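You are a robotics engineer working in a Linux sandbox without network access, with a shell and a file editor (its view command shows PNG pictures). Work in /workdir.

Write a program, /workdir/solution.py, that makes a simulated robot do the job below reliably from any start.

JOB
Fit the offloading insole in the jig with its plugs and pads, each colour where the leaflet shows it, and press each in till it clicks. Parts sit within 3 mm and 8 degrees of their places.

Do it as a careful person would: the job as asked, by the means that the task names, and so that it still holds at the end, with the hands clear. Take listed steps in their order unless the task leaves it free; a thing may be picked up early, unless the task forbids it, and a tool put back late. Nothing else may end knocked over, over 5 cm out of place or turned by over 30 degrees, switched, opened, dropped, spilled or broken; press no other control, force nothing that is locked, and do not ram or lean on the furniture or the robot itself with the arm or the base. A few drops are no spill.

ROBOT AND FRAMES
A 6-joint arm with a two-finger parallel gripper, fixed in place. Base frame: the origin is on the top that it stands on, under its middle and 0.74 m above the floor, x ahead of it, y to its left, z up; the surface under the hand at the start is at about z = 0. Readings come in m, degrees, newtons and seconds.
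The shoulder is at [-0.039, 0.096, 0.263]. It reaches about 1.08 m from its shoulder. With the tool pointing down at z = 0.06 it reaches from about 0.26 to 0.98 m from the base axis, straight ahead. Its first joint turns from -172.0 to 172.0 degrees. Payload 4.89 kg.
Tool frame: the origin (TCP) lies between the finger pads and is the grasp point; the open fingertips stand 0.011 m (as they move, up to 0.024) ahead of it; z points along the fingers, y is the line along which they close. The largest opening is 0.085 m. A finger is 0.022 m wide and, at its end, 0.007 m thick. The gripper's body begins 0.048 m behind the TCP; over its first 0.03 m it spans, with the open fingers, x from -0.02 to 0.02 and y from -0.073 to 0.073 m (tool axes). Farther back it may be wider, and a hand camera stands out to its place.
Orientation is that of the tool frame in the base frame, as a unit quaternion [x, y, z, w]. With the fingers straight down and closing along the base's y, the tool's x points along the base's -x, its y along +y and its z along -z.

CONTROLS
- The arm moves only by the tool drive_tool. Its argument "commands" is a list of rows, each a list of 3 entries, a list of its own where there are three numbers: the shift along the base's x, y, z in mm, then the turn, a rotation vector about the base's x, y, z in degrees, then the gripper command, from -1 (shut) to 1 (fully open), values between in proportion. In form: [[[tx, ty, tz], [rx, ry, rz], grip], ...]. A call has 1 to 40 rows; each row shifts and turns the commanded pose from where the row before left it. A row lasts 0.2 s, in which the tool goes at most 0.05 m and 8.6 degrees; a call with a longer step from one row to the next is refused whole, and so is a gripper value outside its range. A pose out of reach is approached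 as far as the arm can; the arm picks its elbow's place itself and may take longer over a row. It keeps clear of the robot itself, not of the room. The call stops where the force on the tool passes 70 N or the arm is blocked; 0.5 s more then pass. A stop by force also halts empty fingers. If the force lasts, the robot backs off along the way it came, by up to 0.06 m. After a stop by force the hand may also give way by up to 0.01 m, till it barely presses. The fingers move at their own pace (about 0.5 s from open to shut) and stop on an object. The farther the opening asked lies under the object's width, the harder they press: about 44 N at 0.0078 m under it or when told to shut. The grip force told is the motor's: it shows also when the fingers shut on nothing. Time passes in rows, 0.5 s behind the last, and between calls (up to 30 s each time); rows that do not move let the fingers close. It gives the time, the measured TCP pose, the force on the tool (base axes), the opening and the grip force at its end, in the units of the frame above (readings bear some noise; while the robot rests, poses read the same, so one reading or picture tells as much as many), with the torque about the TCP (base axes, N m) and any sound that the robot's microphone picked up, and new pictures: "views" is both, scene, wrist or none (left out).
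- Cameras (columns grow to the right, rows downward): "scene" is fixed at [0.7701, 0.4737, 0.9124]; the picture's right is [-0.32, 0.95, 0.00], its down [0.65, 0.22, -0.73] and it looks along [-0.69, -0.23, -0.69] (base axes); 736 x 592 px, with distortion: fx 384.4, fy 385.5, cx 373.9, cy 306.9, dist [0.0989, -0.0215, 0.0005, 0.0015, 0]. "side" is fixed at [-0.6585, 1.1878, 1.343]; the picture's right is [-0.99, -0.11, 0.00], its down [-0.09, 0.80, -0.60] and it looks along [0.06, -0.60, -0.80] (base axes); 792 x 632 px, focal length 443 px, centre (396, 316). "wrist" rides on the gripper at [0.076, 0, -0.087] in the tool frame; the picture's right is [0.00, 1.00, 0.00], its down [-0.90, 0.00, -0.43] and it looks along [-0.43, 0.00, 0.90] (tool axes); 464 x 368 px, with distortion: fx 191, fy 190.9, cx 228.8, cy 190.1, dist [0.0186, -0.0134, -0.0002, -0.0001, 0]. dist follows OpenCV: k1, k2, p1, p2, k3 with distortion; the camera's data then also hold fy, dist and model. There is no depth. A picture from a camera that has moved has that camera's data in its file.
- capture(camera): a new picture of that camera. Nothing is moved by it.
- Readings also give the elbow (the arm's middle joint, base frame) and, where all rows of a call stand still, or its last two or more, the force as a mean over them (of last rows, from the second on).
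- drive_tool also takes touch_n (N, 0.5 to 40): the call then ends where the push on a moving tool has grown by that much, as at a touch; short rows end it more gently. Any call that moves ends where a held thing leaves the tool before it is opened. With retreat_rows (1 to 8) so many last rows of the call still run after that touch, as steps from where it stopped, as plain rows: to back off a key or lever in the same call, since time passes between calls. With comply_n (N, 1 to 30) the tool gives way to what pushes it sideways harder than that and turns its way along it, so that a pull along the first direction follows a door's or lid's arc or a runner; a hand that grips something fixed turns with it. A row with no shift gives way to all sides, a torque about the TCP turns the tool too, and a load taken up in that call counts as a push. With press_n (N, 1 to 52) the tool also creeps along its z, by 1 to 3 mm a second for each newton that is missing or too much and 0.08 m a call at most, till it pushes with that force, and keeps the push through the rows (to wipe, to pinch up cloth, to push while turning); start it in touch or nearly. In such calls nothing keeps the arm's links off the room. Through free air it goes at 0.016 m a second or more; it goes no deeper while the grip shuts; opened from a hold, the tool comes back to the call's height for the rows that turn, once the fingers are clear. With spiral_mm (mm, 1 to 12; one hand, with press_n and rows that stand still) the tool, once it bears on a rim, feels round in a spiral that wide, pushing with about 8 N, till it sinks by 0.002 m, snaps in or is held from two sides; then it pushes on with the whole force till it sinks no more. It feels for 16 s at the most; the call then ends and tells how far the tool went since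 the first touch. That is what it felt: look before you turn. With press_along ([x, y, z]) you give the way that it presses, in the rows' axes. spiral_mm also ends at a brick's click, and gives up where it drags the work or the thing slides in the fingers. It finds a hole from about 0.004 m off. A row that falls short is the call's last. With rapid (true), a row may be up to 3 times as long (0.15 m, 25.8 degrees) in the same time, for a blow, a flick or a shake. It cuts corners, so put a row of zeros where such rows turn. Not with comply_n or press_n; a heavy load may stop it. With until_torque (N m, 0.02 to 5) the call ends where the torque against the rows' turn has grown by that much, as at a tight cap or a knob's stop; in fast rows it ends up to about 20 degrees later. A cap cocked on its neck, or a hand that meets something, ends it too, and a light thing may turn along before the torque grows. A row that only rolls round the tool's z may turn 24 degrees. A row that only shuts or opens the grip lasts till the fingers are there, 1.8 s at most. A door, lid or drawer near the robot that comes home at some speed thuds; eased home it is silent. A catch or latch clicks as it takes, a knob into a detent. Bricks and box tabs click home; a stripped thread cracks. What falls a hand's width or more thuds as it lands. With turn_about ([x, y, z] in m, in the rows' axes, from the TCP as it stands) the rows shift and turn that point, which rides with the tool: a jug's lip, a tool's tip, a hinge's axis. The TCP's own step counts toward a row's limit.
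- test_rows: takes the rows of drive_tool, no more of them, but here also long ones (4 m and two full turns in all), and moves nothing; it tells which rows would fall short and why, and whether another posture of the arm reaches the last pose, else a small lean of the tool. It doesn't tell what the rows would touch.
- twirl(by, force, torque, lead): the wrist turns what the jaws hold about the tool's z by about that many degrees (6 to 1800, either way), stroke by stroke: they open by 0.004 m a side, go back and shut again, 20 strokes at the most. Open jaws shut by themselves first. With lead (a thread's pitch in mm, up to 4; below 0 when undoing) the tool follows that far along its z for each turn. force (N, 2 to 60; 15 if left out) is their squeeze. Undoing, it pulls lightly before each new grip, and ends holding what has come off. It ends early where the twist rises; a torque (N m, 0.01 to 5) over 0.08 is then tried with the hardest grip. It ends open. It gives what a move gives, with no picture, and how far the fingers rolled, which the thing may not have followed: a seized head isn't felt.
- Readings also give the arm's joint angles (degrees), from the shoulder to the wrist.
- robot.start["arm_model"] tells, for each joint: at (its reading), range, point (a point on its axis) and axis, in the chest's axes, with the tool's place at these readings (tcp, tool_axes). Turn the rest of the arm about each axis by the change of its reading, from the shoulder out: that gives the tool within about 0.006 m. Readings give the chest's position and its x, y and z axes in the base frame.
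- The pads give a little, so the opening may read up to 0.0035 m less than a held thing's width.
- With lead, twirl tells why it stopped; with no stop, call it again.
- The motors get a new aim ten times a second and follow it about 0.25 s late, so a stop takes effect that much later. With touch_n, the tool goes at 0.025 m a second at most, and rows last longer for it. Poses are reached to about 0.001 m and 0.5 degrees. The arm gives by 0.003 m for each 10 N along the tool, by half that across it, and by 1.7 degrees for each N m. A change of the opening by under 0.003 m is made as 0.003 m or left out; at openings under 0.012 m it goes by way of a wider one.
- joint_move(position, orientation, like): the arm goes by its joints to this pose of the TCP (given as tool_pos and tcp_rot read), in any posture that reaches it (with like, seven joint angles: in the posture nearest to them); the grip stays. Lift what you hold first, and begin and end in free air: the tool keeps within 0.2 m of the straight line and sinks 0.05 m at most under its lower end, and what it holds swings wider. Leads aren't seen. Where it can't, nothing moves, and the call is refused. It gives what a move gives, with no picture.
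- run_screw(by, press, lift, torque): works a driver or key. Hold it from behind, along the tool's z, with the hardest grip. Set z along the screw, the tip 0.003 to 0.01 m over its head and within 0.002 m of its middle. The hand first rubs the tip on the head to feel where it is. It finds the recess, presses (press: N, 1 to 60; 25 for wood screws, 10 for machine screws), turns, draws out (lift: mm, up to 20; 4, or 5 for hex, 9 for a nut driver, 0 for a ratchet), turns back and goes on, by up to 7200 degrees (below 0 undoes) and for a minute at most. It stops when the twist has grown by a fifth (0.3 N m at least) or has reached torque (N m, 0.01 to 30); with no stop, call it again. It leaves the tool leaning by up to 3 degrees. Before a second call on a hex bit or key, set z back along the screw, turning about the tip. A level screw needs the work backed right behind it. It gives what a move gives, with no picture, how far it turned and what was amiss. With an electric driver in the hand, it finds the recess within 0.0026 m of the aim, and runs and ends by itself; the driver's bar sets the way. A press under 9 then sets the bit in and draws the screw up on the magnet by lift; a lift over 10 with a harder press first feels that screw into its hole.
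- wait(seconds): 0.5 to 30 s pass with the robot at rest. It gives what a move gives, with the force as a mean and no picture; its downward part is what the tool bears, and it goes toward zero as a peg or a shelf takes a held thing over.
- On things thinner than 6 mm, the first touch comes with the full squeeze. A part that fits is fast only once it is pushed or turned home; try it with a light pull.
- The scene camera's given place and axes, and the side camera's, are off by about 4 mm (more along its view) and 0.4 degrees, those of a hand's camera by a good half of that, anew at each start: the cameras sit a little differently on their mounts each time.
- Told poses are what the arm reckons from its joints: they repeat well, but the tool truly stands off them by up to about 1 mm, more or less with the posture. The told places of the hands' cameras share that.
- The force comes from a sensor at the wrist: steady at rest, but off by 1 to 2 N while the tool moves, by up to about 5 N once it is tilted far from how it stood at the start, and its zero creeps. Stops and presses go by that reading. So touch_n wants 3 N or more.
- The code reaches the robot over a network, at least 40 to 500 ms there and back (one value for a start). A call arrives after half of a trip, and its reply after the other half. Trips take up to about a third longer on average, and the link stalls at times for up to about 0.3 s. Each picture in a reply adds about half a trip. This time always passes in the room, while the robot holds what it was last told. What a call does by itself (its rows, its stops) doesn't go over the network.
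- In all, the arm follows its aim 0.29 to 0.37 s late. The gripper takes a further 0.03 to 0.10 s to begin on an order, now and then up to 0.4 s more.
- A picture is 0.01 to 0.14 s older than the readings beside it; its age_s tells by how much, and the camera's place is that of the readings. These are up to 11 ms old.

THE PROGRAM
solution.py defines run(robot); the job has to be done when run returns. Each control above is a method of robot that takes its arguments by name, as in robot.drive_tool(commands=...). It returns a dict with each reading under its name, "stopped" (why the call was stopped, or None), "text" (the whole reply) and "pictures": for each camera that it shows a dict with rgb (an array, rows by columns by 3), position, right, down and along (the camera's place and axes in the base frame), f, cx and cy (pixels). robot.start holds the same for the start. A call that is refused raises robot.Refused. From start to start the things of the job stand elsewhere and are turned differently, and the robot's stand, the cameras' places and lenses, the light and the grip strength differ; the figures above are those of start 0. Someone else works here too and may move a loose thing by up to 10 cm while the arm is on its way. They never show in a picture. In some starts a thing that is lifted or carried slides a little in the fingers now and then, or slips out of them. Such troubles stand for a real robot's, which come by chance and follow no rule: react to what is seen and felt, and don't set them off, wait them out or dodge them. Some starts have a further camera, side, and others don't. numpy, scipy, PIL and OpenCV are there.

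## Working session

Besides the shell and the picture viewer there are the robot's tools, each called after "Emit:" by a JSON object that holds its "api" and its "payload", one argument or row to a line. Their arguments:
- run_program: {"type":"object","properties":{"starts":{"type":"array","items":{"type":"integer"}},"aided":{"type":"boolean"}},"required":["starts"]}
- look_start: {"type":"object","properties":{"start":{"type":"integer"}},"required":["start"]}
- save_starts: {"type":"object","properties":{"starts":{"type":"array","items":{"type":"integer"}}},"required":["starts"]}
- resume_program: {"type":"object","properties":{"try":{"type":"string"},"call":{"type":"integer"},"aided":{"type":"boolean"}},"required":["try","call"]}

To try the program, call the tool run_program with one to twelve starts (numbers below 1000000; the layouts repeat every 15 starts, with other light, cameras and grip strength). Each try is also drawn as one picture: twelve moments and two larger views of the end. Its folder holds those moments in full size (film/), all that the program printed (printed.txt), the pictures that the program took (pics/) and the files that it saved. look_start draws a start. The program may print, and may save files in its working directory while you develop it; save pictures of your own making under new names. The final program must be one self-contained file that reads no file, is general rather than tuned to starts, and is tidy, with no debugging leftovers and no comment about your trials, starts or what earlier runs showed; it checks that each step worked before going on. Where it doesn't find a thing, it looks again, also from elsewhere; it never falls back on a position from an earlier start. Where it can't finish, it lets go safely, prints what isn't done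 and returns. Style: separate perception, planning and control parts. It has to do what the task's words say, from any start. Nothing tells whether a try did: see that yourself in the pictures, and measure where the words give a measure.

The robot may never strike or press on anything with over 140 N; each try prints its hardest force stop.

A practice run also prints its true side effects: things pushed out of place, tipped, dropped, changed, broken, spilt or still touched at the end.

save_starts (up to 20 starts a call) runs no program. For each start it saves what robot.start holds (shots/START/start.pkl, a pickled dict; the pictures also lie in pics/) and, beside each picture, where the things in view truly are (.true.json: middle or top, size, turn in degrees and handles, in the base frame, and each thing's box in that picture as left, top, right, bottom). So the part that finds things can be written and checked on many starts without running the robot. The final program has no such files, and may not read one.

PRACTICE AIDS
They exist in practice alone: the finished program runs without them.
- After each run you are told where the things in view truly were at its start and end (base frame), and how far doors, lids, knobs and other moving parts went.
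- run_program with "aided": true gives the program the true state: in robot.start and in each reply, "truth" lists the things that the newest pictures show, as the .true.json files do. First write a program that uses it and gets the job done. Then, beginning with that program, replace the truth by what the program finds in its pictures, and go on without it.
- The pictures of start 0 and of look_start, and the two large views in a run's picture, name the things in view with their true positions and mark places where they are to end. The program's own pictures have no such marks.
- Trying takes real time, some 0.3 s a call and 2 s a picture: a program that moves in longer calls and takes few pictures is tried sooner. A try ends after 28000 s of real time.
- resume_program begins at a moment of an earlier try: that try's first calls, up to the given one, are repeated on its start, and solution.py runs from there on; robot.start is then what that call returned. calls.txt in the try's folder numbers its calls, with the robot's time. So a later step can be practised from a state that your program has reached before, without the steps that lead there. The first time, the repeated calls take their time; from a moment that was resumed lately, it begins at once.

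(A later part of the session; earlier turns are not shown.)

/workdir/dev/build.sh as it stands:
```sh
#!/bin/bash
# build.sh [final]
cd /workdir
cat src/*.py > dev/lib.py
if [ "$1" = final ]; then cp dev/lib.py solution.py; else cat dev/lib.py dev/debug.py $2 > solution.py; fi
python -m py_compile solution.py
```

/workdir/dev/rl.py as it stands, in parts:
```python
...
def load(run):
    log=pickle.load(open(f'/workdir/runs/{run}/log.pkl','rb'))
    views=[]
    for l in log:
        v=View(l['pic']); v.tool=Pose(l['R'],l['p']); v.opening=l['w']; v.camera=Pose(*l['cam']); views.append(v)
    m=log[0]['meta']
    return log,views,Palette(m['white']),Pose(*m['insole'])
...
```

```bash
cd /workdir && ls runs/035_start127/pics | tail -6; python3 - <<'E'
import cv2,glob,numpy as np,json
fs=sorted(glob.glob('/workdir/runs/035_start127/pics/*.png'),key=lambda f:int(f.split('/')[-1].split('_')[0]))[-2:]
w=cv2.resize(cv2.imread(fs[0]),None,fx=2,fy=2,interpolation=cv2.INTER_CUBIC); s=cv2.imread(fs[1]); d=json.load(open(fs[1][:-3]+'json'))
v=np.array([.17,-.158,.05])-d['position']; z=v@d['along']; u,vv=int(d['cx']+d['f']*(v@d['right'])/z),int(d['cy']+d['f']*(v@d['down'])/z)
print(d['position'],u,vv)
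c=cv2.resize(s[vv-61:vv+61,u-61:u+61],(736,736),interpolation=cv2.INTER_CUBIC)
cv2.imwrite('/workdir/pics/v.png',np.hstack([w,c]))
E
sed -n 1,60p src/10_kit.py; sed -n 1,127p src/20_see.py
```

```text
358_wrist.json
358_wrist.png
359_scene.json
359_scene.png
[0.9741, -0.7603, 0.7869] 235 303


# ======================================================================================
# Geometry: the hand and the kit
# ======================================================================================

MAX_OPENING, REST_OPENING = 0.085, 0.026
FINGER_WIDTH = 0.022
FINGER_THICKNESS = 0.007


def fingertip_reach(opening):
    """How far the fingertips stand ahead of the TCP; they swing forward as the jaws close."""
    return float(np.interp(opening, [0, 0.014, 0.025, 0.04, 0.055, 0.07, 0.085],
                           [0.0236, 0.0238, 0.0235, 0.0222, 0.0196, 0.016, 0.0106]))


def hand_solids(opening):
    """Convex pieces (tool frame) that cover what the hand camera sees of the hand."""
    tip, half = fingertip_reach(opening), opening / 2
    solids = [np.array(list(itertools.product((-0.02, 0.03), (-0.09, 0.09), (-0.075, -0.05))))]
    for side in (-1, 1):
        for width, section in ((0.011, [(0, 0), (0.007, 0), (0, 0.04), (0.014, 0.04), (0.014, 0.012)]),
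                               (0.015, [(0.002, 0.03), (0.018, 0.028), (0.045, 0.06), (0, 0.085), (0.055, 0.085)])):
            solids.append(np.array([[x, side * (half + y), tip - z] for x in (-width, width) for y, z in section]))
    return solids


def rounded_outline(circles, corners, grow=0.0):
    """Anticlockwise convex outline round regular polygons, each given as (x, y, radius) in mm."""
    a = np.arange(corners) * 2 * np.pi / corners
    points = np.vstack([np.c_[x + (r + grow) * np.cos(a), y + (r + grow) * np.sin(a)] for x, y, r in circles])
    return points[ConvexHull(points).vertices] * MM


def at_height(outline, z):
    return np.c_[outline, np.full(len(outline), z)]


class Shape:
    """A convex part: a lead-in chamfer, an upright wall, and on top a narrow bevel or a crown.

    Its frame lies in the middle of its underside and has the insole's axes when it is fitted.
    """

    LEAD_IN, WALL_TOP, BEVEL = 1 * MM, 10 * MM, 0.5 * MM
    WAIST = (LEAD_IN + WALL_TOP) / 2

    def __init__(self, circles, corners, crown=0, symmetry=1):
        self.middle = rounded_outline(circles, corners).mean(axis=0)

        def ring(grow):
            return rounded_outline(circles, corners, grow / MM / np.cos(np.pi / corners)) - self.middle

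        self.outline, self.pocket = ring(0), ring(0.4 * MM)
        layers = [(ring(-self.LEAD_IN), 0), (self.outline, self.LEAD_IN), (self.outline, self.WALL_TOP)]
        if crown:
            layers += [(self.outline * np.cos(a), self.WALL_TOP + crown * MM * np.sin(a))
                       for a in np.radians([24, 46, 68, 86])]
        else:


# ======================================================================================
# Perception: pictures and colours
# ======================================================================================

def raster(low, high, cell, z=0.0):
    """A level grid of points, rows along y and columns along x."""
    x, y = np.meshgrid(np.arange(low[0], high[0], cell), np.arange(low[1], high[1], cell))
    return np.stack([x, y, np.full_like(x, z)], -1)


def paint(canvas, polygon, low, cell, value):
    """Fills a polygon, given in metres, on the image of a raster."""
    cv2.fillPoly(canvas, [np.round((polygon[:, :2] - low) / cell * 16).astype(np.int32)], value, shift=4)


class View:
    """One picture with its camera; for the hand camera also the tool's pose and opening."""

    def __init__(self, picture):
        self.rgb = np.asarray(picture["rgb"], np.float32)
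        axes = np.array([picture["right"], picture["down"], picture["along"]]).T
        self.told = Pose(Rotation.from_matrix(axes).as_matrix(), picture["position"])
        self.camera = self.told
        self.focal = np.array([picture["f"], picture.get("fy", picture["f"])])
        self.centre = np.array([picture["cx"], picture["cy"]])
        self.dist = np.array(picture.get("dist", [0] * 5), float)
        self.size = np.array(self.rgb.shape[1::-1])
        self.tool = None
        self.opening = None
        self.labels = None

    def project(self, points, camera=None):
        """Pixels of points; those behind the camera or far off its axis land far outside."""
        camera = camera or self.camera
        q = (np.asarray(points, float) - camera.p) @ camera.R
        xy = q[..., :2] / np.maximum(q[..., 2:], 1e-4)
        x, y = xy[..., 0], xy[..., 1]
        k1, k2, p1, p2, k3 = self.dist
        r2 = np.minimum(x * x + y * y, 2.5)
        scale = 1 + r2 * (k1 + r2 * (k2 + r2 * k3))
        skew = 2 * (p1 * np.clip(y, -2, 2) + p2 * np.clip(x, -2, 2))
        return np.stack([x * (scale + skew) + p2 * r2, y * (scale + skew) + p1 * r2], -1) * self.focal + self.centre

    def rays(self, pixels):
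        K = np.array([[self.focal[0], 0, self.centre[0]], [0, self.focal[1], self.centre[1]], [0, 0, 1]])
        xy = cv2.undistortPoints(np.array(pixels, float).reshape(-1, 1, 2), K, self.dist).reshape(-1, 2)
        return unit(np.c_[xy, np.ones(len(xy))]) @ self.camera.R.T

    def on_plane(self, pixels, plane):
        """Where the pixels' rays meet the xy plane of a pose, or a level plane at a height."""
        plane = plane if isinstance(plane, Pose) else Pose(p=[0, 0, plane])
        rays, normal = self.rays(pixels), plane.R[:, 2]
        return self.camera.p + rays * ((plane.p - self.camera.p) @ normal / (rays @ normal))[:, None]

    def inside(self, pixels, margin=2):
        return ((pixels >= margin) & (pixels <= self.size - 1 - margin)).all(axis=-1)

    def sample(self, pixels, image=None, method=cv2.INTER_CUBIC):
        image = self.rgb if image is None else image
        grid = np.clip(np.atleast_2d(pixels), -9, 9999).astype(np.float32)
        values = cv2.remap(image, grid if grid.ndim == 3 else grid[None], None, method,
                           borderMode=cv2.BORDER_REPLICATE)
        return values if grid.ndim == 3 else values[0]

    def fill(self, solids, grow=0):
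        """Mask of the pixels covered by convex solids, each given by its corners."""
        mask = np.zeros(self.rgb.shape[:2], np.uint8)
        for corners in solids:
            ahead = corners[(corners - self.camera.p) @ self.camera.R[:, 2] > 0.005]
            if len(ahead) > 2:
                hull = cv2.convexHull(np.clip(self.project(ahead), -5000, 5000).astype(np.float32))
                cv2.fillConvexPoly(mask, np.round(hull * 16).astype(np.int32), 1, shift=4)
        return cv2.dilate(mask, np.ones((2 * grow + 1,) * 2, np.uint8))

    def hand_mask(self, grow=3):
        if self.tool is None:
            return self.fill([])
        return self.fill([self.tool(solid) for solid in hand_solids(self.opening)], grow)

    def look_up(self, points, image, method=cv2.INTER_NEAREST):
        """An image's values where points appear, and whether each is in sight beside the hand."""
        pixels = self.project(points)
        in_sight = self.inside(pixels) & (self.sample(pixels, self.hand_mask(), cv2.INTER_NEAREST) == 0)
        return self.sample(pixels, image, method), in_sight


class Palette:
    """Names each pixel's colour, in any shade, given what the insole looks like in this light."""

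    NAMES = [*TINTS, "dark"]

    def __init__(self, white):
        self.white = np.asarray(white, float)
        samples, names = [], []
        for index, (name, (red, blue, brightness)) in enumerate(TINTS.items()):
            for shade in np.geomspace(0.1, 1.45 if name in SHAPE_OF else 1.9, 110):
                for depth in (0.88, 1.0, 1.12):
                    depth *= 1 + 0.12 * max(0.0, -np.log(shade))
                    tint = np.exp(depth * np.array([red, 0, blue]))
                    samples.append(np.minimum(self.white * tint / tint.max() * brightness * shade, 255))
                    names.append(index)
        cells = np.stack(np.meshgrid(*[np.arange(2.0, 256, 4)] * 3, indexing="ij"), -1).reshape(-1, 3)
        table = np.array(names, np.uint8)[cKDTree(self._hue_space(np.array(samples))).query(self._hue_space(cells))[1]]
        table[cells.max(axis=1) < 30] = self.index("dark")
        table[cells.min(axis=1) > 240] = self.index("table")
        self.table = table.reshape(64, 64, 64)

    @staticmethod
    def _hue_space(rgb):
        logs = np.log(rgb + 8)
        grey = logs.mean(axis=-1, keepdims=True)
        return logs - 0.6 * grey

    def index(self, name):
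        return self.NAMES.index(name)

    def label(self, view):
        if view.labels is None:
            cells = np.clip(cv2.GaussianBlur(view.rgb, (0, 0), 0.7), 0, 255).astype(np.uint8) >> 2
            view.labels = self.table[cells[..., 0], cells[..., 1], cells[..., 2]]
        return view.labels

    def mask(self, view, colour):
        mask = (self.label(view) == self.index(colour)).astype(np.uint8)
        return cv2.morphologyEx(mask, cv2.MORPH_OPEN, np.ones((3, 3), np.uint8))
```

View /workdir/pics/v.png

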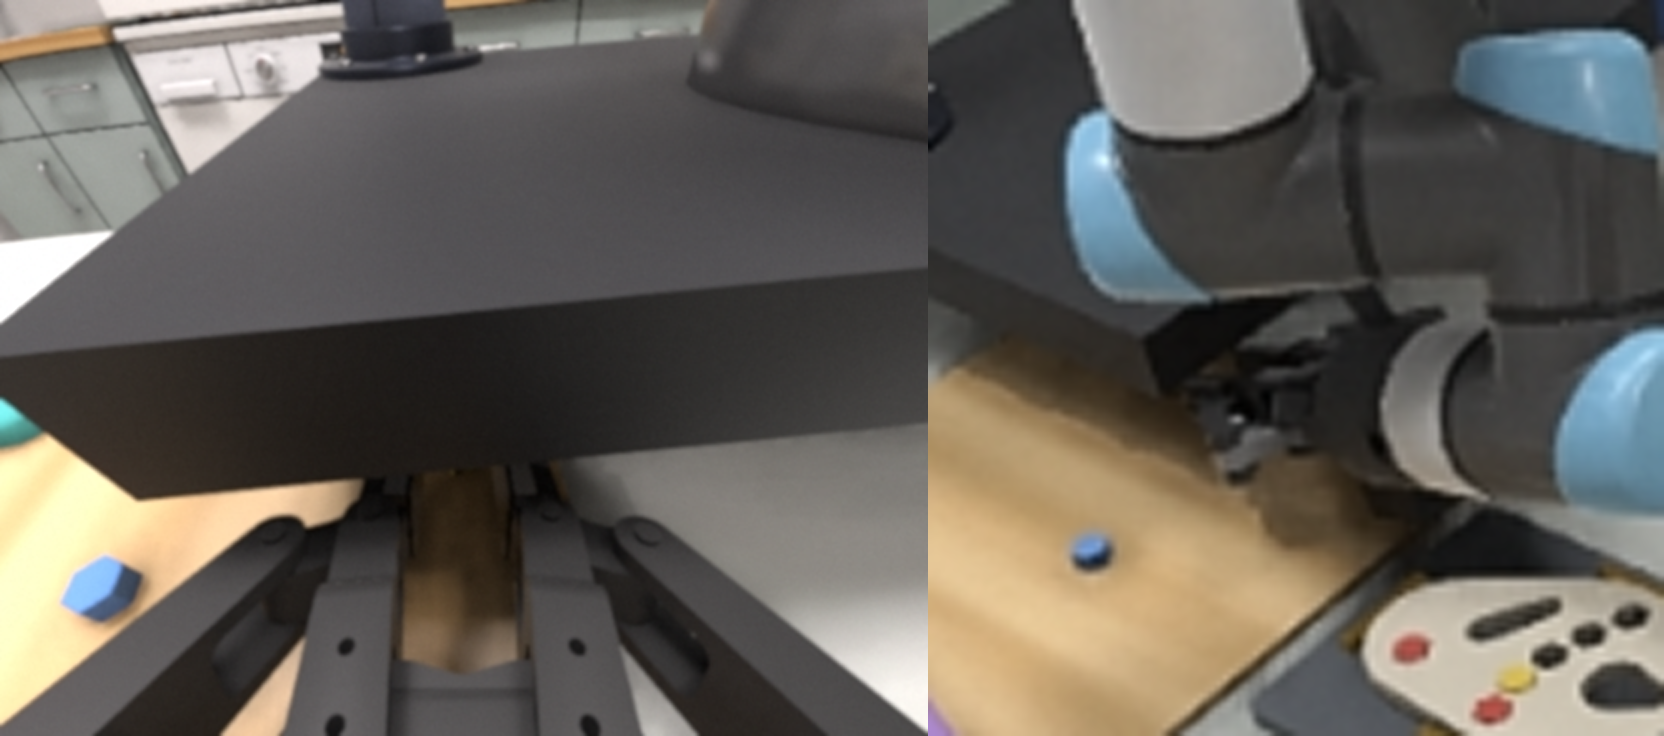

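```bash
cd /workdir && cat > solution.py <<'E'
import numpy as np
from scipy.spatial.transform import Rotation
def run(robot):
    g = 2 * 0.0228 / 0.085 - 1
    def go(rows, tag, **k):
        r = robot.drive_tool(commands=[[list(x[:3]), list(x[3:]) or [0, 0, 0], g] for x in rows], **k)
        R = Rotation.from_quat(r["tcp_rot"]).as_matrix()
        low = min((r["tool_pos"] + R @ [x, y, .0236])[2] for x in (-.011, .011) for y in (-.0184, .0184))
        print(tag, r["tool_pos"], "lean %.0f low %.1f" % (np.degrees(np.arccos(-R[2, 2])), low * 1e3), r["force"], r["ft_torque"], (r["stopped"] or "")[:16])
        return r
    go([(0, 0, 4)], "up")
    for i in range(9):
        r = go([(0, 0, -1)], "down")
        if r["force"][2] > 12: break
    go([(0, 0, 6)], "up")
    go([(30, 0, 5)] * 2, "out")
    for k in range(4):
        go([(0, 0, -1)] * 30, "feel", touch_n=4)
        go([(0, 0, -1)], "   +1")
        go([(0, 0, 12)] + [(6, 0, 2, 0, -7.5, 0)] * 2, "turn")
E
```

```text
(no output)
```

Emit:
{"api": "resume_program", "payload": {
  "try": "034_start127",
  "call": 312
}}

```text
start 127: the program ran to its end; ended at 623 s after 24 calls; force stops 0; side effects: none; picture: runs/036_start127/film.png
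truly, at the start (base frame, m): heel plug middle [0.869, -0.403, 0.011], turned 32.0 degrees; arch pad middle [0.789, -0.404, 0.014], turned -41.0 degrees; side wedge middle [0.16, -0.369, 0.014], turned -7.0 degrees; forefoot dome middle [0.071, -0.35, 0.015], turned 115.0 degrees; toe bar middle [0.822, -0.217, 0.014], turned -88.0 degrees; soft plug middle [-0.015, -0.313, 0.013], turned -144.0 degrees; medium plug middle [0.621, -0.368, 0.013], turned -163.0 degrees; firm plug middle [0.145, -0.265, 0.013], turned -114.0 degrees; firm plug middle [0.672, -0.19, 0.013], turned -165.0 degrees; medium plug middle [0.155, -0.183, 0.013], turned 160.0 degrees; soft plug middle [0.879, -0.227, 0.013], turned 59.0 degrees; insole leaflet middle [0.41, -0.521, 0.133], turned -177.0 degrees; offloading insole middle [0.43, -0.221, 0.017], turned 180.0 degrees; insole jig middle [0.43, -0.225, 0.01], turned -180.0 degrees; insole right board middle [0.115, -0.258, 0.004], turned -180.0 degrees
truly, at the end (base frame, m): heel plug middle [0.869, -0.403, 0.011], turned 32.0 degrees; arch pad middle [0.789, -0.404, 0.014], turned -41.0 degrees; side wedge middle [0.16, -0.369, 0.014], turned -7.0 degrees; forefoot dome middle [0.071, -0.35, 0.015], turned 115.0 degrees; toe bar middle [0.822, -0.217, 0.014], turned -88.0 degrees; soft plug middle [0.314, -0.247, 0.019], turned -121.0 degrees; medium plug middle [0.364, -0.239, 0.019], turned 179.0 degrees; firm plug middle [0.145, -0.265, 0.013], turned -114.0 degrees; firm plug middle [0.672, -0.19, 0.013], turned -165.0 degrees; medium plug middle [0.109, -0.158, 0.013], turned 158.0 degrees; soft plug middle [0.367, -0.257, 0.019], turned 61.0 degrees; insole right board middle [0.115, -0.258, 0.004], turned -180.0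 degrees; offloading insole middle [0.43, -0.221, 0.017], turned 180.0 degrees; insole jig middle [0.43, -0.225, 0.01], turned -180.0 degrees; insole leaflet middle [0.41, -0.521, 0.133], turned -177.0 degrees
up [0.135, -0.1593, 0.0354] lean 71 low 15.9 [3.3, -0.6, 3.0] [0.03, -0.36, -0.07] 
down [0.135, -0.1593, 0.0344] lean 71 low 14.9 [3.4, -0.6, 3.1] [0.04, -0.36, -0.06] 
down [0.135, -0.1593, 0.033] lean 71 low 13.5 [3.0, -0.7, 3.0] [0.04, -0.38, -0.08] 
down [0.135, -0.1592, 0.032] lean 71 low 12.5 [3.3, -0.7, 3.6] [0.04, -0.43, -0.06] 
down [0.135, -0.1592, 0.031] lean 71 low 11.5 [3.2, -0.7, 3.5] [0.06, -0.41, -0.07] 
down [0.1349, -0.1594, 0.0305] lean 70 low 10.9 [1.9, -0.9, 5.7] [0.06, -0.6, -0.07] 
down [0.1348, -0.1594, 0.0301] lean 70 low 10.5 [1.7, -0.9, 7.1] [0.08, -0.72, -0.06] 
down [0.1345, -0.1595, 0.0293] lean 70 low 9.5 [0.5, -1.1, 10.3] [0.12, -1.0, -0.08] 
down [0.1345, -0.1595, 0.0293] lean 70 low 9.5 [0.6, -0.9, 10.3] [0.12, -0.98, -0.08] 
down [0.1343, -0.1593, 0.0285] lean 69 low 8.6 [0.2, -1.5, 13.5] [0.14, -1.29, -0.12] 
up [0.1346, -0.1593, 0.0321] lean 70 low 12.6 [3.7, -1.0, 2.9] [0.06, -0.32, -0.1] 
out [0.1948, -0.1586, 0.0422] lean 70 low 22.7 [2.9, -1.0, 3.1] [0.05, -0.39, -0.11] 
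feel [0.1952, -0.1588, 0.034] lean 70 low 14.5 [3.5, -0.8, 3.6] [0.05, -0.43, -0.08] stopped in row 1
   +1 [0.1951, -0.1589, 0.0335] lean 70 low 13.9 [2.1, -1.2, 6.3] [0.08, -0.68, -0.1] 
turn [0.207, -0.1593, 0.0496] lean 55 low 26.3 [2.6, -1.1, 2.0] [0.11, -0.13, -0.11] 
feel [0.207, -0.1595, 0.0313] lean 56 low 8.0 [2.8, -1.2, 3.7] [0.13, -0.19, -0.11] stopped in row 2
   +1 [0.207, -0.1596, 0.0312] lean 56 low 7.9 [2.5, -1.0, 7.0] [0.17, -0.14, -0.09] 
turn [0.219, -0.159, 0.0465] lean 41 low 21.0 [2.5, -1.2, 1.7] [0.14, 0.04, -0.11] 
feel [0.2191, -0.1593, 0.0339] lean 41 low 8.4 [2.5, -1.4, 2.4] [0.17, 0.05, -0.09] stopped in row 1
   +1 [0.2191, -0.1594, 0.0338] lean 41 low 8.3 [1.8, -1.1, 5.7] [0.23, 0.08, -0.09] 
turn [0.2311, -0.1593, 0.0492] lean 25 low 23.1 [1.6, -0.9, 0.9] [0.14, 0.1, -0.04] 
feel [0.2307, -0.1588, 0.0345] lean 26 low 8.4 [2.1, -1.4, 2.1] [0.16, 0.13, -0.06] stopped in row 1
   +1 [0.2307, -0.1588, 0.0344] lean 26 low 8.3 [1.7, -0.6, 5.2] [0.1, 0.16, -0.04] 
turn [0.2433, -0.1594, 0.0493] lean 11 low 23.6 [1.0, -0.6, 0.4] [0.08, 0.12, -0.01]
```

```bash
cd /workdir && cat runs/036_start127/printed.txt
```

```text
up [0.135, -0.1593, 0.0354] lean 71 low 15.9 [3.3, -0.6, 3.0] [0.03, -0.36, -0.07] 
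down [0.135, -0.1593, 0.0344] lean 71 low 14.9 [3.4, -0.6, 3.1] [0.04, -0.36, -0.06] 
down [0.135, -0.1593, 0.033] lean 71 low 13.5 [3.0, -0.7, 3.0] [0.04, -0.38, -0.08] 
down [0.135, -0.1592, 0.032] lean 71 low 12.5 [3.3, -0.7, 3.6] [0.04, -0.43, -0.06] 
down [0.135, -0.1592, 0.031] lean 71 low 11.5 [3.2, -0.7, 3.5] [0.06, -0.41, -0.07] 
down [0.1349, -0.1594, 0.0305] lean 70 low 10.9 [1.9, -0.9, 5.7] [0.06, -0.6, -0.07] 
down [0.1348, -0.1594, 0.0301] lean 70 low 10.5 [1.7, -0.9, 7.1] [0.08, -0.72, -0.06] 
down [0.1345, -0.1595, 0.0293] lean 70 low 9.5 [0.5, -1.1, 10.3] [0.12, -1.0, -0.08] 
down [0.1345, -0.1595, 0.0293] lean 70 low 9.5 [0.6, -0.9, 10.3] [0.12, -0.98, -0.08] 
down [0.1343, -0.1593, 0.0285] lean 69 low 8.6 [0.2, -1.5, 13.5] [0.14, -1.29, -0.12] 
up [0.1346, -0.1593, 0.0321] lean 70 low 12.6 [3.7, -1.0, 2.9] [0.06, -0.32, -0.1] 
out [0.1948, -0.1586, 0.0422] lean 70 low 22.7 [2.9, -1.0, 3.1] [0.05, -0.39, -0.11] 
feel [0.1952, -0.1588, 0.034] lean 70 low 14.5 [3.5, -0.8, 3.6] [0.05, -0.43, -0.08] stopped in row 1
   +1 [0.1951, -0.1589, 0.0335] lean 70 low 13.9 [2.1, -1.2, 6.3] [0.08, -0.68, -0.1] 
turn [0.207, -0.1593, 0.0496] lean 55 low 26.3 [2.6, -1.1, 2.0] [0.11, -0.13, -0.11] 
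feel [0.207, -0.1595, 0.0313] lean 56 low 8.0 [2.8, -1.2, 3.7] [0.13, -0.19, -0.11] stopped in row 2
   +1 [0.207, -0.1596, 0.0312] lean 56 low 7.9 [2.5, -1.0, 7.0] [0.17, -0.14, -0.09] 
turn [0.219, -0.159, 0.0465] lean 41 low 21.0 [2.5, -1.2, 1.7] [0.14, 0.04, -0.11] 
feel [0.2191, -0.1593, 0.0339] lean 41 low 8.4 [2.5, -1.4, 2.4] [0.17, 0.05, -0.09] stopped in row 1
   +1 [0.2191, -0.1594, 0.0338] lean 41 low 8.3 [1.8, -1.1, 5.7] [0.23, 0.08, -0.09] 
turn [0.2311, -0.1593, 0.0492] lean 25 low 23.1 [1.6, -0.9, 0.9] [0.14, 0.1, -0.04] 
feel [0.2307, -0.1588, 0.0345] lean 26 low 8.4 [2.1, -1.4, 2.1] [0.16, 0.13, -0.06] stopped in row 1
   +1 [0.2307, -0.1588, 0.0344] lean 26 low 8.3 [1.7, -0.6, 5.2] [0.1, 0.16, -0.04] 
turn [0.2433, -0.1594, 0.0493] lean 11 low 23.6 [1.0, -0.6, 0.4] [0.08, 0.12, -0.01] 
```

```bash
cd /workdir && cat > solution.py <<'E'
import numpy as np
from scipy.spatial.transform import Rotation
np.set_printoptions(precision=3, suppress=True)
def run(robot):
    g = 2 * 0.0228 / 0.085 - 1
    def go(rows, **k):
        return robot.drive_tool(commands=[[list(map(float, x[:3])), list(map(float, x[3:])) or [0, 0, 0], g] for x in rows], **k)
    def to(r, p, R):
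        d = np.r_[(np.array(p) - r["tool_pos"]) * 1e3, (Rotation.from_matrix(R) * Rotation.from_quat(r["tcp_rot"]).inv()).as_rotvec(degrees=True)]
        n = int(max(np.linalg.norm(d[:3]) / 20, np.linalg.norm(d[3:]) / 6)) + 1
        return go([d / n] * n)
    r = go([(0, 0, 6), (40, 0, 5), (40, 0, 20), (20, 0, 20)])
    for lean, roll in ((66, 0), (70, 0), (75, 0), (80, 0), (85, 0), (75, 15), (75, -15), (80, 30), (80, -30), (80, 50), (70, 90), (80, 90)):
        R = Rotation.from_euler("y", 180 + lean, degrees=True).as_matrix() @ Rotation.from_euler("z", roll, degrees=True).as_matrix()
        r = to(r, [0.27, -0.04, 0.085], R)
        r = go([(0, 0, -2)] * 35, touch_n=3.5)
        a = go([(0, 0, 3)])
        go([(0, 0, -1)] * 8, touch_n=3)
        z0 = go([(0, 0, 0)])["tool_pos"][2]
        b = go([(0, 0, -1)] * 3)
        F, T = np.subtract(b["force"], a["force"]), np.subtract(b["ft_torque"], a["ft_torque"])
        h = -z0
        c = np.array([(h * F[0] - T[1]) / F[2], (T[0] + h * F[1]) / F[2], h])
        Rm = Rotation.from_quat(a["tcp_rot"]).as_matrix()
        print(lean, roll, "down", -Rm[2], "support %.4f" % z0, "F", F, "contact", c @ Rm)
        r = to(b, [0.27, -0.04, 0.085], R)
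E
```

```text
(no output)
```

Emit:
{"api": "resume_program", "payload": {
  "try": "034_start127",
  "call": 312
}}

```text
start 127: the program ran to its end; ended at 773 s after 85 calls; force stops 0; side effects: none; picture: runs/037_start127/film.png
truly, at the start (base frame, m): heel plug middle [0.869, -0.403, 0.011], turned 32.0 degrees; arch pad middle [0.789, -0.404, 0.014], turned -41.0 degrees; side wedge middle [0.16, -0.369, 0.014], turned -7.0 degrees; forefoot dome middle [0.071, -0.35, 0.015], turned 115.0 degrees; toe bar middle [0.822, -0.217, 0.014], turned -88.0 degrees; soft plug middle [-0.015, -0.313, 0.013], turned -144.0 degrees; medium plug middle [0.621, -0.368, 0.013], turned -163.0 degrees; firm plug middle [0.145, -0.265, 0.013], turned -114.0 degrees; firm plug middle [0.672, -0.19, 0.013], turned -165.0 degrees; medium plug middle [0.155, -0.183, 0.013], turned 160.0 degrees; soft plug middle [0.879, -0.227, 0.013], turned 59.0 degrees; insole leaflet middle [0.41, -0.521, 0.133], turned -177.0 degrees; offloading insole middle [0.43, -0.221, 0.017], turned 180.0 degrees; insole jig middle [0.43, -0.225, 0.01], turned -180.0 degrees; insole right board middle [0.115, -0.258, 0.004], turned -180.0 degrees
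truly, at the end (base frame, m): heel plug middle [0.869, -0.403, 0.011], turned 32.0 degrees; arch pad middle [0.789, -0.404, 0.014], turned -41.0 degrees; side wedge middle [0.16, -0.369, 0.014], turned -7.0 degrees; forefoot dome middle [0.071, -0.35, 0.015], turned 115.0 degrees; toe bar middle [0.822, -0.217, 0.014], turned -88.0 degrees; soft plug middle [0.314, -0.247, 0.019], turned -121.0 degrees; medium plug middle [0.364, -0.239, 0.019], turned 179.0 degrees; firm plug middle [0.145, -0.265, 0.013], turned -114.0 degrees; firm plug middle [0.672, -0.19, 0.013], turned -165.0 degrees; medium plug middle [0.109, -0.158, 0.013], turned 158.0 degrees; soft plug middle [0.367, -0.257, 0.019], turned 61.0 degrees; offloading insole middle [0.43, -0.221, 0.017], turned 180.0 degrees; insole jig middle [0.43, -0.225, 0.01], turned -180.0 degrees; insole right board middle [0.115, -0.258, 0.004], turned -180.0 degrees
66 0 down [-0.914 -0.003  0.407] support 0.0198 F [ 0.3 -0.1 12.8] contact [-0.014 -0.005  0.018]
70 0 down [-0.938 -0.     0.345] support 0.0209 F [-2.3 -1.5  7.3] contact [-0.054 -0.008 -0.085]
75 0 down [-0.966  0.002  0.258] support 0.0299 F [-1.2 -0.5  5.6] contact [-0.053  0.017 -0.083]
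80 0 down [-0.986 -0.     0.168] support 0.0382 F [-1.2  0.   5.9] contact [-0.052 -0.008 -0.076]
85 0 down [-0.996  0.002  0.086] support 0.0457 F [-0.4 -0.7  7. ] contact [-0.053  0.007 -0.083]
75 15 down [-0.933  0.255  0.255] support 0.0322 F [-1.1 -0.1  6.5] contact [-0.054  0.011 -0.083]
75 -15 down [-0.934 -0.25   0.255] support 0.0325 F [-0.3 -1.4  7. ] contact [-0.055 -0.007 -0.081]
80 30 down [-0.854  0.491  0.173] support 0.0388 F [-2.2 -0.7  7. ] contact [-0.051  0.023 -0.091]
80 -30 down [-0.854 -0.493  0.168] support 0.0391 F [-4.3 -1.6  7. ] contact [-0.054 -0.016 -0.092]
80 50 down [-0.635  0.753  0.175] support 0.0443 F [-2.2 -1.   7.6] contact [-0.012  0.065 -0.071]
70 90 down [-0.005  0.942  0.336] support 0.0381 F [-2.2  0.8  8.3] contact [-0.013  0.066 -0.072]
80 90 down [0.001 0.985 0.174] support 0.0522 F [-0.7 -1.   8. ] contact [ 0.013  0.065 -0.067]
```

```bash
cd /workdir && dev/build.sh final && md5sum solution.py && wc -l src/*.py solution.py && cat src/30_reach.py
```

```text
2e44253c004ec9061a920cc621ee184e  solution.py
   106 src/00_head.py
   146 src/10_kit.py
   127 src/20_see.py
   132 src/22_fit.py
   107 src/24_insole.py
    59 src/26_leaflet.py
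   246 src/28_parts.py
   284 src/30_reach.py
   266 src/32_grasp.py
   189 src/40_arm.py
   256 src/42_job.py
   284 src/44_fitter.py
  2202 solution.py
  4404 total


# ======================================================================================
# Planning: reach, clearance and routes
# ======================================================================================

ROW = np.array([0.04, 0.04, 0.04, 7.5, 7.5, 7.5])
STAND_PLATE = np.array([[-0.125, -0.217, 0.068], [0.152, 0.127, 0.1]])
UNDER_THE_STAND = np.array([(0.12, 0.09, 0), (0.125, -0.04, 0), (0.115, -0.18, 0), (0, -0.18, 0), (-0.09, 0.09, 0)])


@dataclass(frozen=True)
class Stance:
    """The wrist's posture and the jaws' opening. The flipped wrist reaches nearer to the base."""
    flipped: bool
    opening: float = REST_OPENING


class Kinematics:
    """The arm with its elbow up; the link lengths come from the robot's own model."""

    def __init__(self, start):
        model = start["arm_model"]
        point, axis = np.array(model["point"]), np.array(model["axis"])
        tcp, tool_z = np.array(model["tcp"]), np.array(model["tool_axes"])[2]
        self.origin = point[0] + start["chest position"]
        self.limits = np.array(model["range"])[[0, 1, 3, 4, 5, 6]]
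        self.limits[2, 0] += 6
        self.upper_arm = np.linalg.norm(np.cross(point[3] - point[1], axis[1]))
        self.forearm = np.linalg.norm(np.cross(point[4] - point[3], axis[1]))
        self.hand = (tcp - point[5]) @ tool_z
        self.wrist = abs((point[5] - tcp) @ axis[5])
        self.offset = (point[5] - point[0]) @ axis[1]

    def solve(self, tool, flipped):
        """The six joint angles and the links' corners for a tool pose; None if out of reach."""
        z, sign = tool.R[:, 2], -1 if flipped else 1
        hub = tool.p - self.hand * z - self.origin
        radius = np.hypot(hub[0], hub[1])
        if radius < self.offset + 0.02:
            return None
        pan = np.arctan2(hub[1], hub[0]) - np.arcsin(self.offset / radius)
        out, side = np.array([np.cos(pan), np.sin(pan), 0]), np.array([-np.sin(pan), np.cos(pan), 0])
        back = sign * unit(out * z[2] - UP * (out @ z))
        knuckle = hub + self.wrist * back
        r, h = knuckle @ out, knuckle[2]
        cosine = (r * r + h * h - self.upper_arm ** 2 - self.forearm ** 2) / (2 * self.upper_arm * self.forearm)
        if abs(cosine) > 1 or abs(z @ side) > 0.93:
            return None
        bend = np.arccos(cosine)
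        lift = np.arctan2(r, h) - np.arctan2(self.forearm * np.sin(bend), self.upper_arm + self.forearm * cosine)
        pitch = lift + bend - np.arctan2(back[2], -back @ out)
        roll = np.arctan2(-tool.R[:, 1] @ back, tool.R[:, 0] @ back)
        angles = np.degrees([pan, lift, bend, pitch, sign * np.arccos(z @ side), roll])
        angles[3] = self.limits[3].mean() + wrap(angles[3] - self.limits[3].mean())
        elbow, shoulder = self.upper_arm * (np.sin(lift) * out + np.cos(lift) * UP), self.offset * side
        return angles, self.origin + np.array([shoulder, shoulder + elbow, elbow, knuckle - shoulder, knuckle, hub])


def box_distance(points, low, high):
    out = np.maximum(np.subtract(low, points), np.subtract(points, high))
    return np.linalg.norm(np.maximum(out, 0), axis=-1) + np.minimum(out.max(axis=-1), 0)


def segment_distance(points, a, b):
    a, b = np.asarray(a, float), np.asarray(b, float)
    t = np.clip((points - a) @ (b - a) / ((b - a) @ (b - a)), 0, 1)
    return np.linalg.norm(points - a - t[:, None] * (b - a), axis=-1)


def chain(a, b, count, radius):
    """Balls (x, y, z, radius) along a link."""
    return np.c_[np.linspace(a, b, count), np.full(count, radius)]


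@functools.lru_cache(maxsize=64)
def hand_balls(opening):
    """Balls that cover the hand's body, its camera and the fingers' links (tool frame)."""
    body = [(0, 0, -0.21, 0.045), (0, 0, -0.17, 0.043), (0, 0, -0.135, 0.041), (0, 0, -0.105, 0.04),
            (0, 0, -0.07, 0.026), (0.082, 0, -0.1, 0.027), (0.055, 0, -0.125, 0.025)]
    links = [(0.042 + 0.06 * opening, -0.065, 0.026), (0.026 + 0.3 * opening, -0.035, 0.02)]
    return np.array(body + [(0, side * y, z, radius) for y, z, radius in links for side in (-1, 1)])


def finger_corners(opening):
    tip = fingertip_reach(opening)
    return np.array([(x * FINGER_WIDTH / 2, side * (opening / 2 + y), tip - z) for x in (-1, 1) for side in (-1, 1)
                     for y, z in ((0, 0), (FINGER_THICKNESS, 0), (0.014, 0.012), (0.018, 0.03))])


class Room:
    """What the arm has to keep clear of, and routes that do."""

    MARGIN = 0.012
    TRAVEL_HEIGHT = 0.075
    TIGHT_ELBOW = 147

    def __init__(self, kinematics):
        self.kinematics = kinematics
        self.insole = None
        self.leaflet = None
        self.leaflet_play = 0.0
        self.heaps = np.zeros((0, 4))
        self.parts = np.zeros((0, 4))
        self.random = np.random.default_rng(1)

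    def wall_distance(self, points):
        """Distances from the tall things: the plate, foot and mast of the robot's stand, and the leaflet."""
        distance = np.minimum.reduce([
            box_distance(points, *STAND_PLATE),
            np.maximum(np.hypot(points[:, 0], points[:, 1]) - 0.108, points[:, 2] - 0.1),
            segment_distance(points, [-0.085, -0.17, 0.1], [-0.085, -0.17, 1.1]) - 0.03])
        if self.leaflet is None:
            return distance
        local, half = self.leaflet.inv()(points), LEAFLET_WIDTH / 2 + 2 * self.leaflet_play
        stand = box_distance(local, [-half, 0, 0], [half, LEAFLET_DEPTH, LEAFLET_HEIGHT])
        return np.minimum(distance, np.maximum(stand, local @ SHEET.R[:, 2]) - self.leaflet_play)

    def ground_distance(self, points):
        """Distances from the low things: boards, jig, cloth and loose parts."""
        distance = points[:, 2] - BOARD_TOP
        if self.insole is not None:
            jig = box_distance(self.insole.inv()(points), [*JIG[0], -INSOLE_TOP], [*JIG[2], 0.008])
            distance = np.minimum(distance, jig)
        posts = np.vstack([self.heaps, self.parts])
        if len(posts):
            aside = np.linalg.norm(points[:, None, :2] - posts[:, :2], axis=-1) - posts[:, 2]
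            above = points[:, 2:] - posts[:, 3]
            distance = np.minimum(distance, np.hypot(np.maximum(aside, 0), np.maximum(above, 0)).min(axis=1))
        return distance

    def clearance(self, tool, stance, working=False):
        """The least gap of the arm at a pose; fingers at work are let down among the low things."""
        solution = self.kinematics.solve(tool, stance.flipped)
        if solution is None:
            return -1.0
        angles, corner = solution
        limits, origin = self.kinematics.limits, self.kinematics.origin
        balls = hand_balls(stance.opening)
        hand = np.c_[tool(balls[:, :3]), balls[:, 3]]
        wrist = np.vstack([chain(corner[3], corner[4], 4, 0.055), chain(corner[4], corner[5], 3, 0.055), hand])
        body = np.vstack([chain(corner[0], corner[1], 8, 0.06), chain(corner[2], corner[3], 9, 0.045), wrist])
        whole = np.vstack([body, np.pad(tool(finger_corners(stance.opening)), ((0, 0), (0, 1)))])
        low, column = body if working else whole, (origin - 0.16 * UP, origin + 0.02 * UP)
        return min(
            2 * MM * (np.minimum(angles - limits[:, 0], limits[:, 1] - angles).min() - 3),
            (self.wall_distance(whole[:, :3]) - whole[:, 3]).min(),
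            (self.ground_distance(low[:, :3]) - low[:, 3]).min(),
            (segment_distance(wrist[:, :3], *column) - 0.065 - wrist[:, 3]).min(),
            (segment_distance(hand[:, :3], *column) - 0.085 - hand[:, 3]).min(),
            (segment_distance(wrist[:, :3], origin, corner[0]) - 0.065 - wrist[:, 3]).min(),
            (segment_distance(wrist[:, :3], corner[0], corner[1]) - 0.05 - wrist[:, 3]).min(),
            (segment_distance(hand[2:, :3], corner[2], corner[3]) - 0.045 - hand[2:, 3]).min())

    def postures_at(self, point):
        """The wrist postures in which the hand, pointing down and with some room to turn, gets there."""
        return [flipped for flipped in (False, True) if sum(
            self.clearance(Pose(hand_down(yaw), [*point[:2], z]), Stance(flipped), working=True) > self.MARGIN
            for yaw in range(0, 360, 30) for z in (0.045, 0.08)) >= 6]

    def pressing_postures(self, point):
        """The wrist postures to press in at a point; with a tightly folded elbow the arm gives unevenly."""
        postures, tool = self.postures_at(point), Pose(FINGERS_DOWN, point + fingertip_reach(0) * UP)
        solutions = {flipped: self.kinematics.solve(tool, flipped) for flipped in postures}
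        return [flipped for flipped, found in solutions.items() if found and found[0][2] < self.TIGHT_ELBOW] or postures

    def in_line_of_sight(self, eye, point):
        gaps = self.wall_distance(np.linspace(eye, point, 32))
        return gaps[:-4].min() > min(0.006, gaps[-1])

    def coordinates(self, tool, flipped):
        """Position, heading (counted on through full turns, as the last joint winds) and lean."""
        lean = shortest_turn(-UP, tool.R[:, 2])
        heading = Pose(lean.T @ tool.R @ FINGERS_DOWN).yaw
        solution = self.kinematics.solve(tool, flipped)
        if solution is not None:
            wound = solution[0][0] - solution[0][5] + 180 * flipped
            heading = wound + wrap(heading - wound)
        return np.r_[tool.p, heading, rotvec(lean)[:2]]

    def routes(self, start, goal, stance):
        """Lists of tool poses, a row apart, that lead clear of everything to the goal; plain ones first."""
        a, b = self.coordinates(start, stance.flipped), self.coordinates(goal, stance.flipped)
        ends = [(pose.p, max(self.clearance(pose, stance), -0.02) - 2 * MM) for pose in (start, goal)]

        def clear(coordinates):
            pose = pose_at(coordinates)
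            need = min(self.MARGIN, *(gap + 0.15 * np.linalg.norm(pose.p - end) for end, gap in ends))
            return self.clearance(pose, stance) > need

        plain = self.detours(a, b, start.R[:, 2], goal.R[:, 2])
        for corners in itertools.chain(plain, (self.explore(a, b, clear) for _ in range(3))):
            if corners is None:
                return
            path = [point for first, second in zip(corners, corners[1:]) for point in leg(first, second)]
            if all(map(clear, path[::3])) and all(map(clear, path)):
                yield [pose_at(point) for point in path]

    def explore(self, a, b, clear):
        """Corners from a to b, found by growing a random tree from each end till they meet; or None."""
        trees = [[[a]], [[b]]]

        def grow(tree, aim):
            branch = min(tree, key=lambda corners: np.linalg.norm((corners[-1] - aim) / ROW))
            reached = list(itertools.takewhile(clear, leg(branch[-1], aim)))
            if reached:
                tree.append(branch + reached[-1:])
            return branch + reached[-1:]

        for attempt in range(400):
            one, other = trees[attempt % 2], trees[1 - attempt % 2]
            aim = one[self.random.integers(len(one))][-1] + self.random.normal(size=6) * [0.08, 0.08, 0.06, 30, 10, 10]
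            aim[2], aim[4:] = np.clip(aim[2], self.TRAVEL_HEIGHT, 0.4), np.clip(aim[4:], -40, 40)
            out = grow(one, aim)
            back = grow(other, out[-1])
            if np.allclose(out[-1], back[-1]):
                return straightened((out + back[-2::-1])[::-1 if attempt % 2 else 1], clear)
        return None

    def detours(self, a, b, a_axis, b_axis):
        """Corner lists from a to b: straight, then raised, drawn back, or swung round the base."""
        if np.linalg.norm(a[:3] - b[:3]) < 0.14 or min(a[2], b[2]) > self.TRAVEL_HEIGHT:
            yield [a, b]
        centre = self.kinematics.origin[:2]
        for height, back, radius in itertools.product((self.TRAVEL_HEIGHT, 0.13, 0.2, 0.36), (0, 0.09),
                                                      (None, 0.33, 0.45)):
            first, last = a - np.r_[back * a_axis, 0, 0, 0], b - np.r_[back * b_axis, 0, 0, 0]
            up, down = first.copy(), last.copy()
            up[2], down[2] = max(first[2], height), max(last[2], height)
            between = np.linspace(up, down, 5 if radius else 0)
            if radius:
                bearings = np.linspace(*(np.arctan2(*(end[:2] - centre)[::-1]) for end in (up, down)), 5)
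                between[:, :2] = centre + radius * np.c_[np.cos(bearings), np.sin(bearings)]
            yield [a, first, up, *between, down, last, b]

    def flip_places(self, tool):
        """Poses with room all round for turning the wrist over, the handiest first."""
        places = []
        for bearing, radius in itertools.product(range(-110, 120, 10), (0.34, 0.4)):
            point = self.kinematics.origin * [1, 1, 0] + turn("z", bearing) @ [radius, 0, 0.18]
            place = Pose(hand_down(bearing + 70), point)
            if self.insole.inv()(point)[1] < 0.1 and all(
                    self.clearance(place, Stance(flipped)) > self.MARGIN for flipped in (False, True)):
                room = min(self.wall_distance(point[None] + 0.05 * UP)[0], 0.3)
                places.append((0.15 * np.linalg.norm(point - tool.p) - room, place))
        return [place for _, place in sorted(places, key=lambda entry: entry[0])]


def pose_at(coordinates):
    return Pose(from_rotvec([*coordinates[4:], 0]) @ hand_down(coordinates[3]), coordinates[:3])


def leg(a, b):
    """Coordinates a row apart from a to b."""
    d = (b - a) / ROW
    rows = max(np.linalg.norm(d[:3]), abs(d[3]) + np.hypot(d[4], d[5]))
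    return np.linspace(a, b, int(np.ceil(rows - 1e-3)) + 1)[1:]


def straightened(corners, clear):
    """The corners without those that a clear straight leg cuts off."""
    kept = [0]
    while kept[-1] < len(corners) - 1:
        onward = range(len(corners) - 1, kept[-1] + 1, -1)
        kept.append(next((k for k in onward if all(map(clear, leg(corners[kept[-1]], corners[k])))), kept[-1] + 1))
    return [corners[k] for k in kept]


def viewpoints(point, distance, slant, mount, heading, firm_heading=False, taken=()):
    """Tool poses that show a point above the fingers in the picture, with their costs.

    The line of sight should be slant degrees off the vertical and unlike those already taken.
    """
    options = []
    for swing, tilt, side in itertools.product(range(-150, 181, 30), range(-30, 46, 15), (-32, 0, 32)):
        R = hand_down(heading + swing) @ turn("y", -tilt)
        sight = R @ mount.R @ unit([np.tan(np.radians(side)), -0.4, 1])
        cost = abs(angle_between(sight, -UP) - slant) / 6 + abs(tilt) / 25
        cost += abs(swing) / 15 + abs(side) / 16 if firm_heading else abs(swing) / 70
        cost += sum(max(0.0, 45 - angle_between(sight, other)) / 6 for other in taken)
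        for stretch in (1, 1.2, 1.5, 2, 2.8):
            tool = Pose(R, point - sight * distance * stretch - R @ mount.p)
            options.append((cost + 9 * np.log(stretch), tool))
    return options
```

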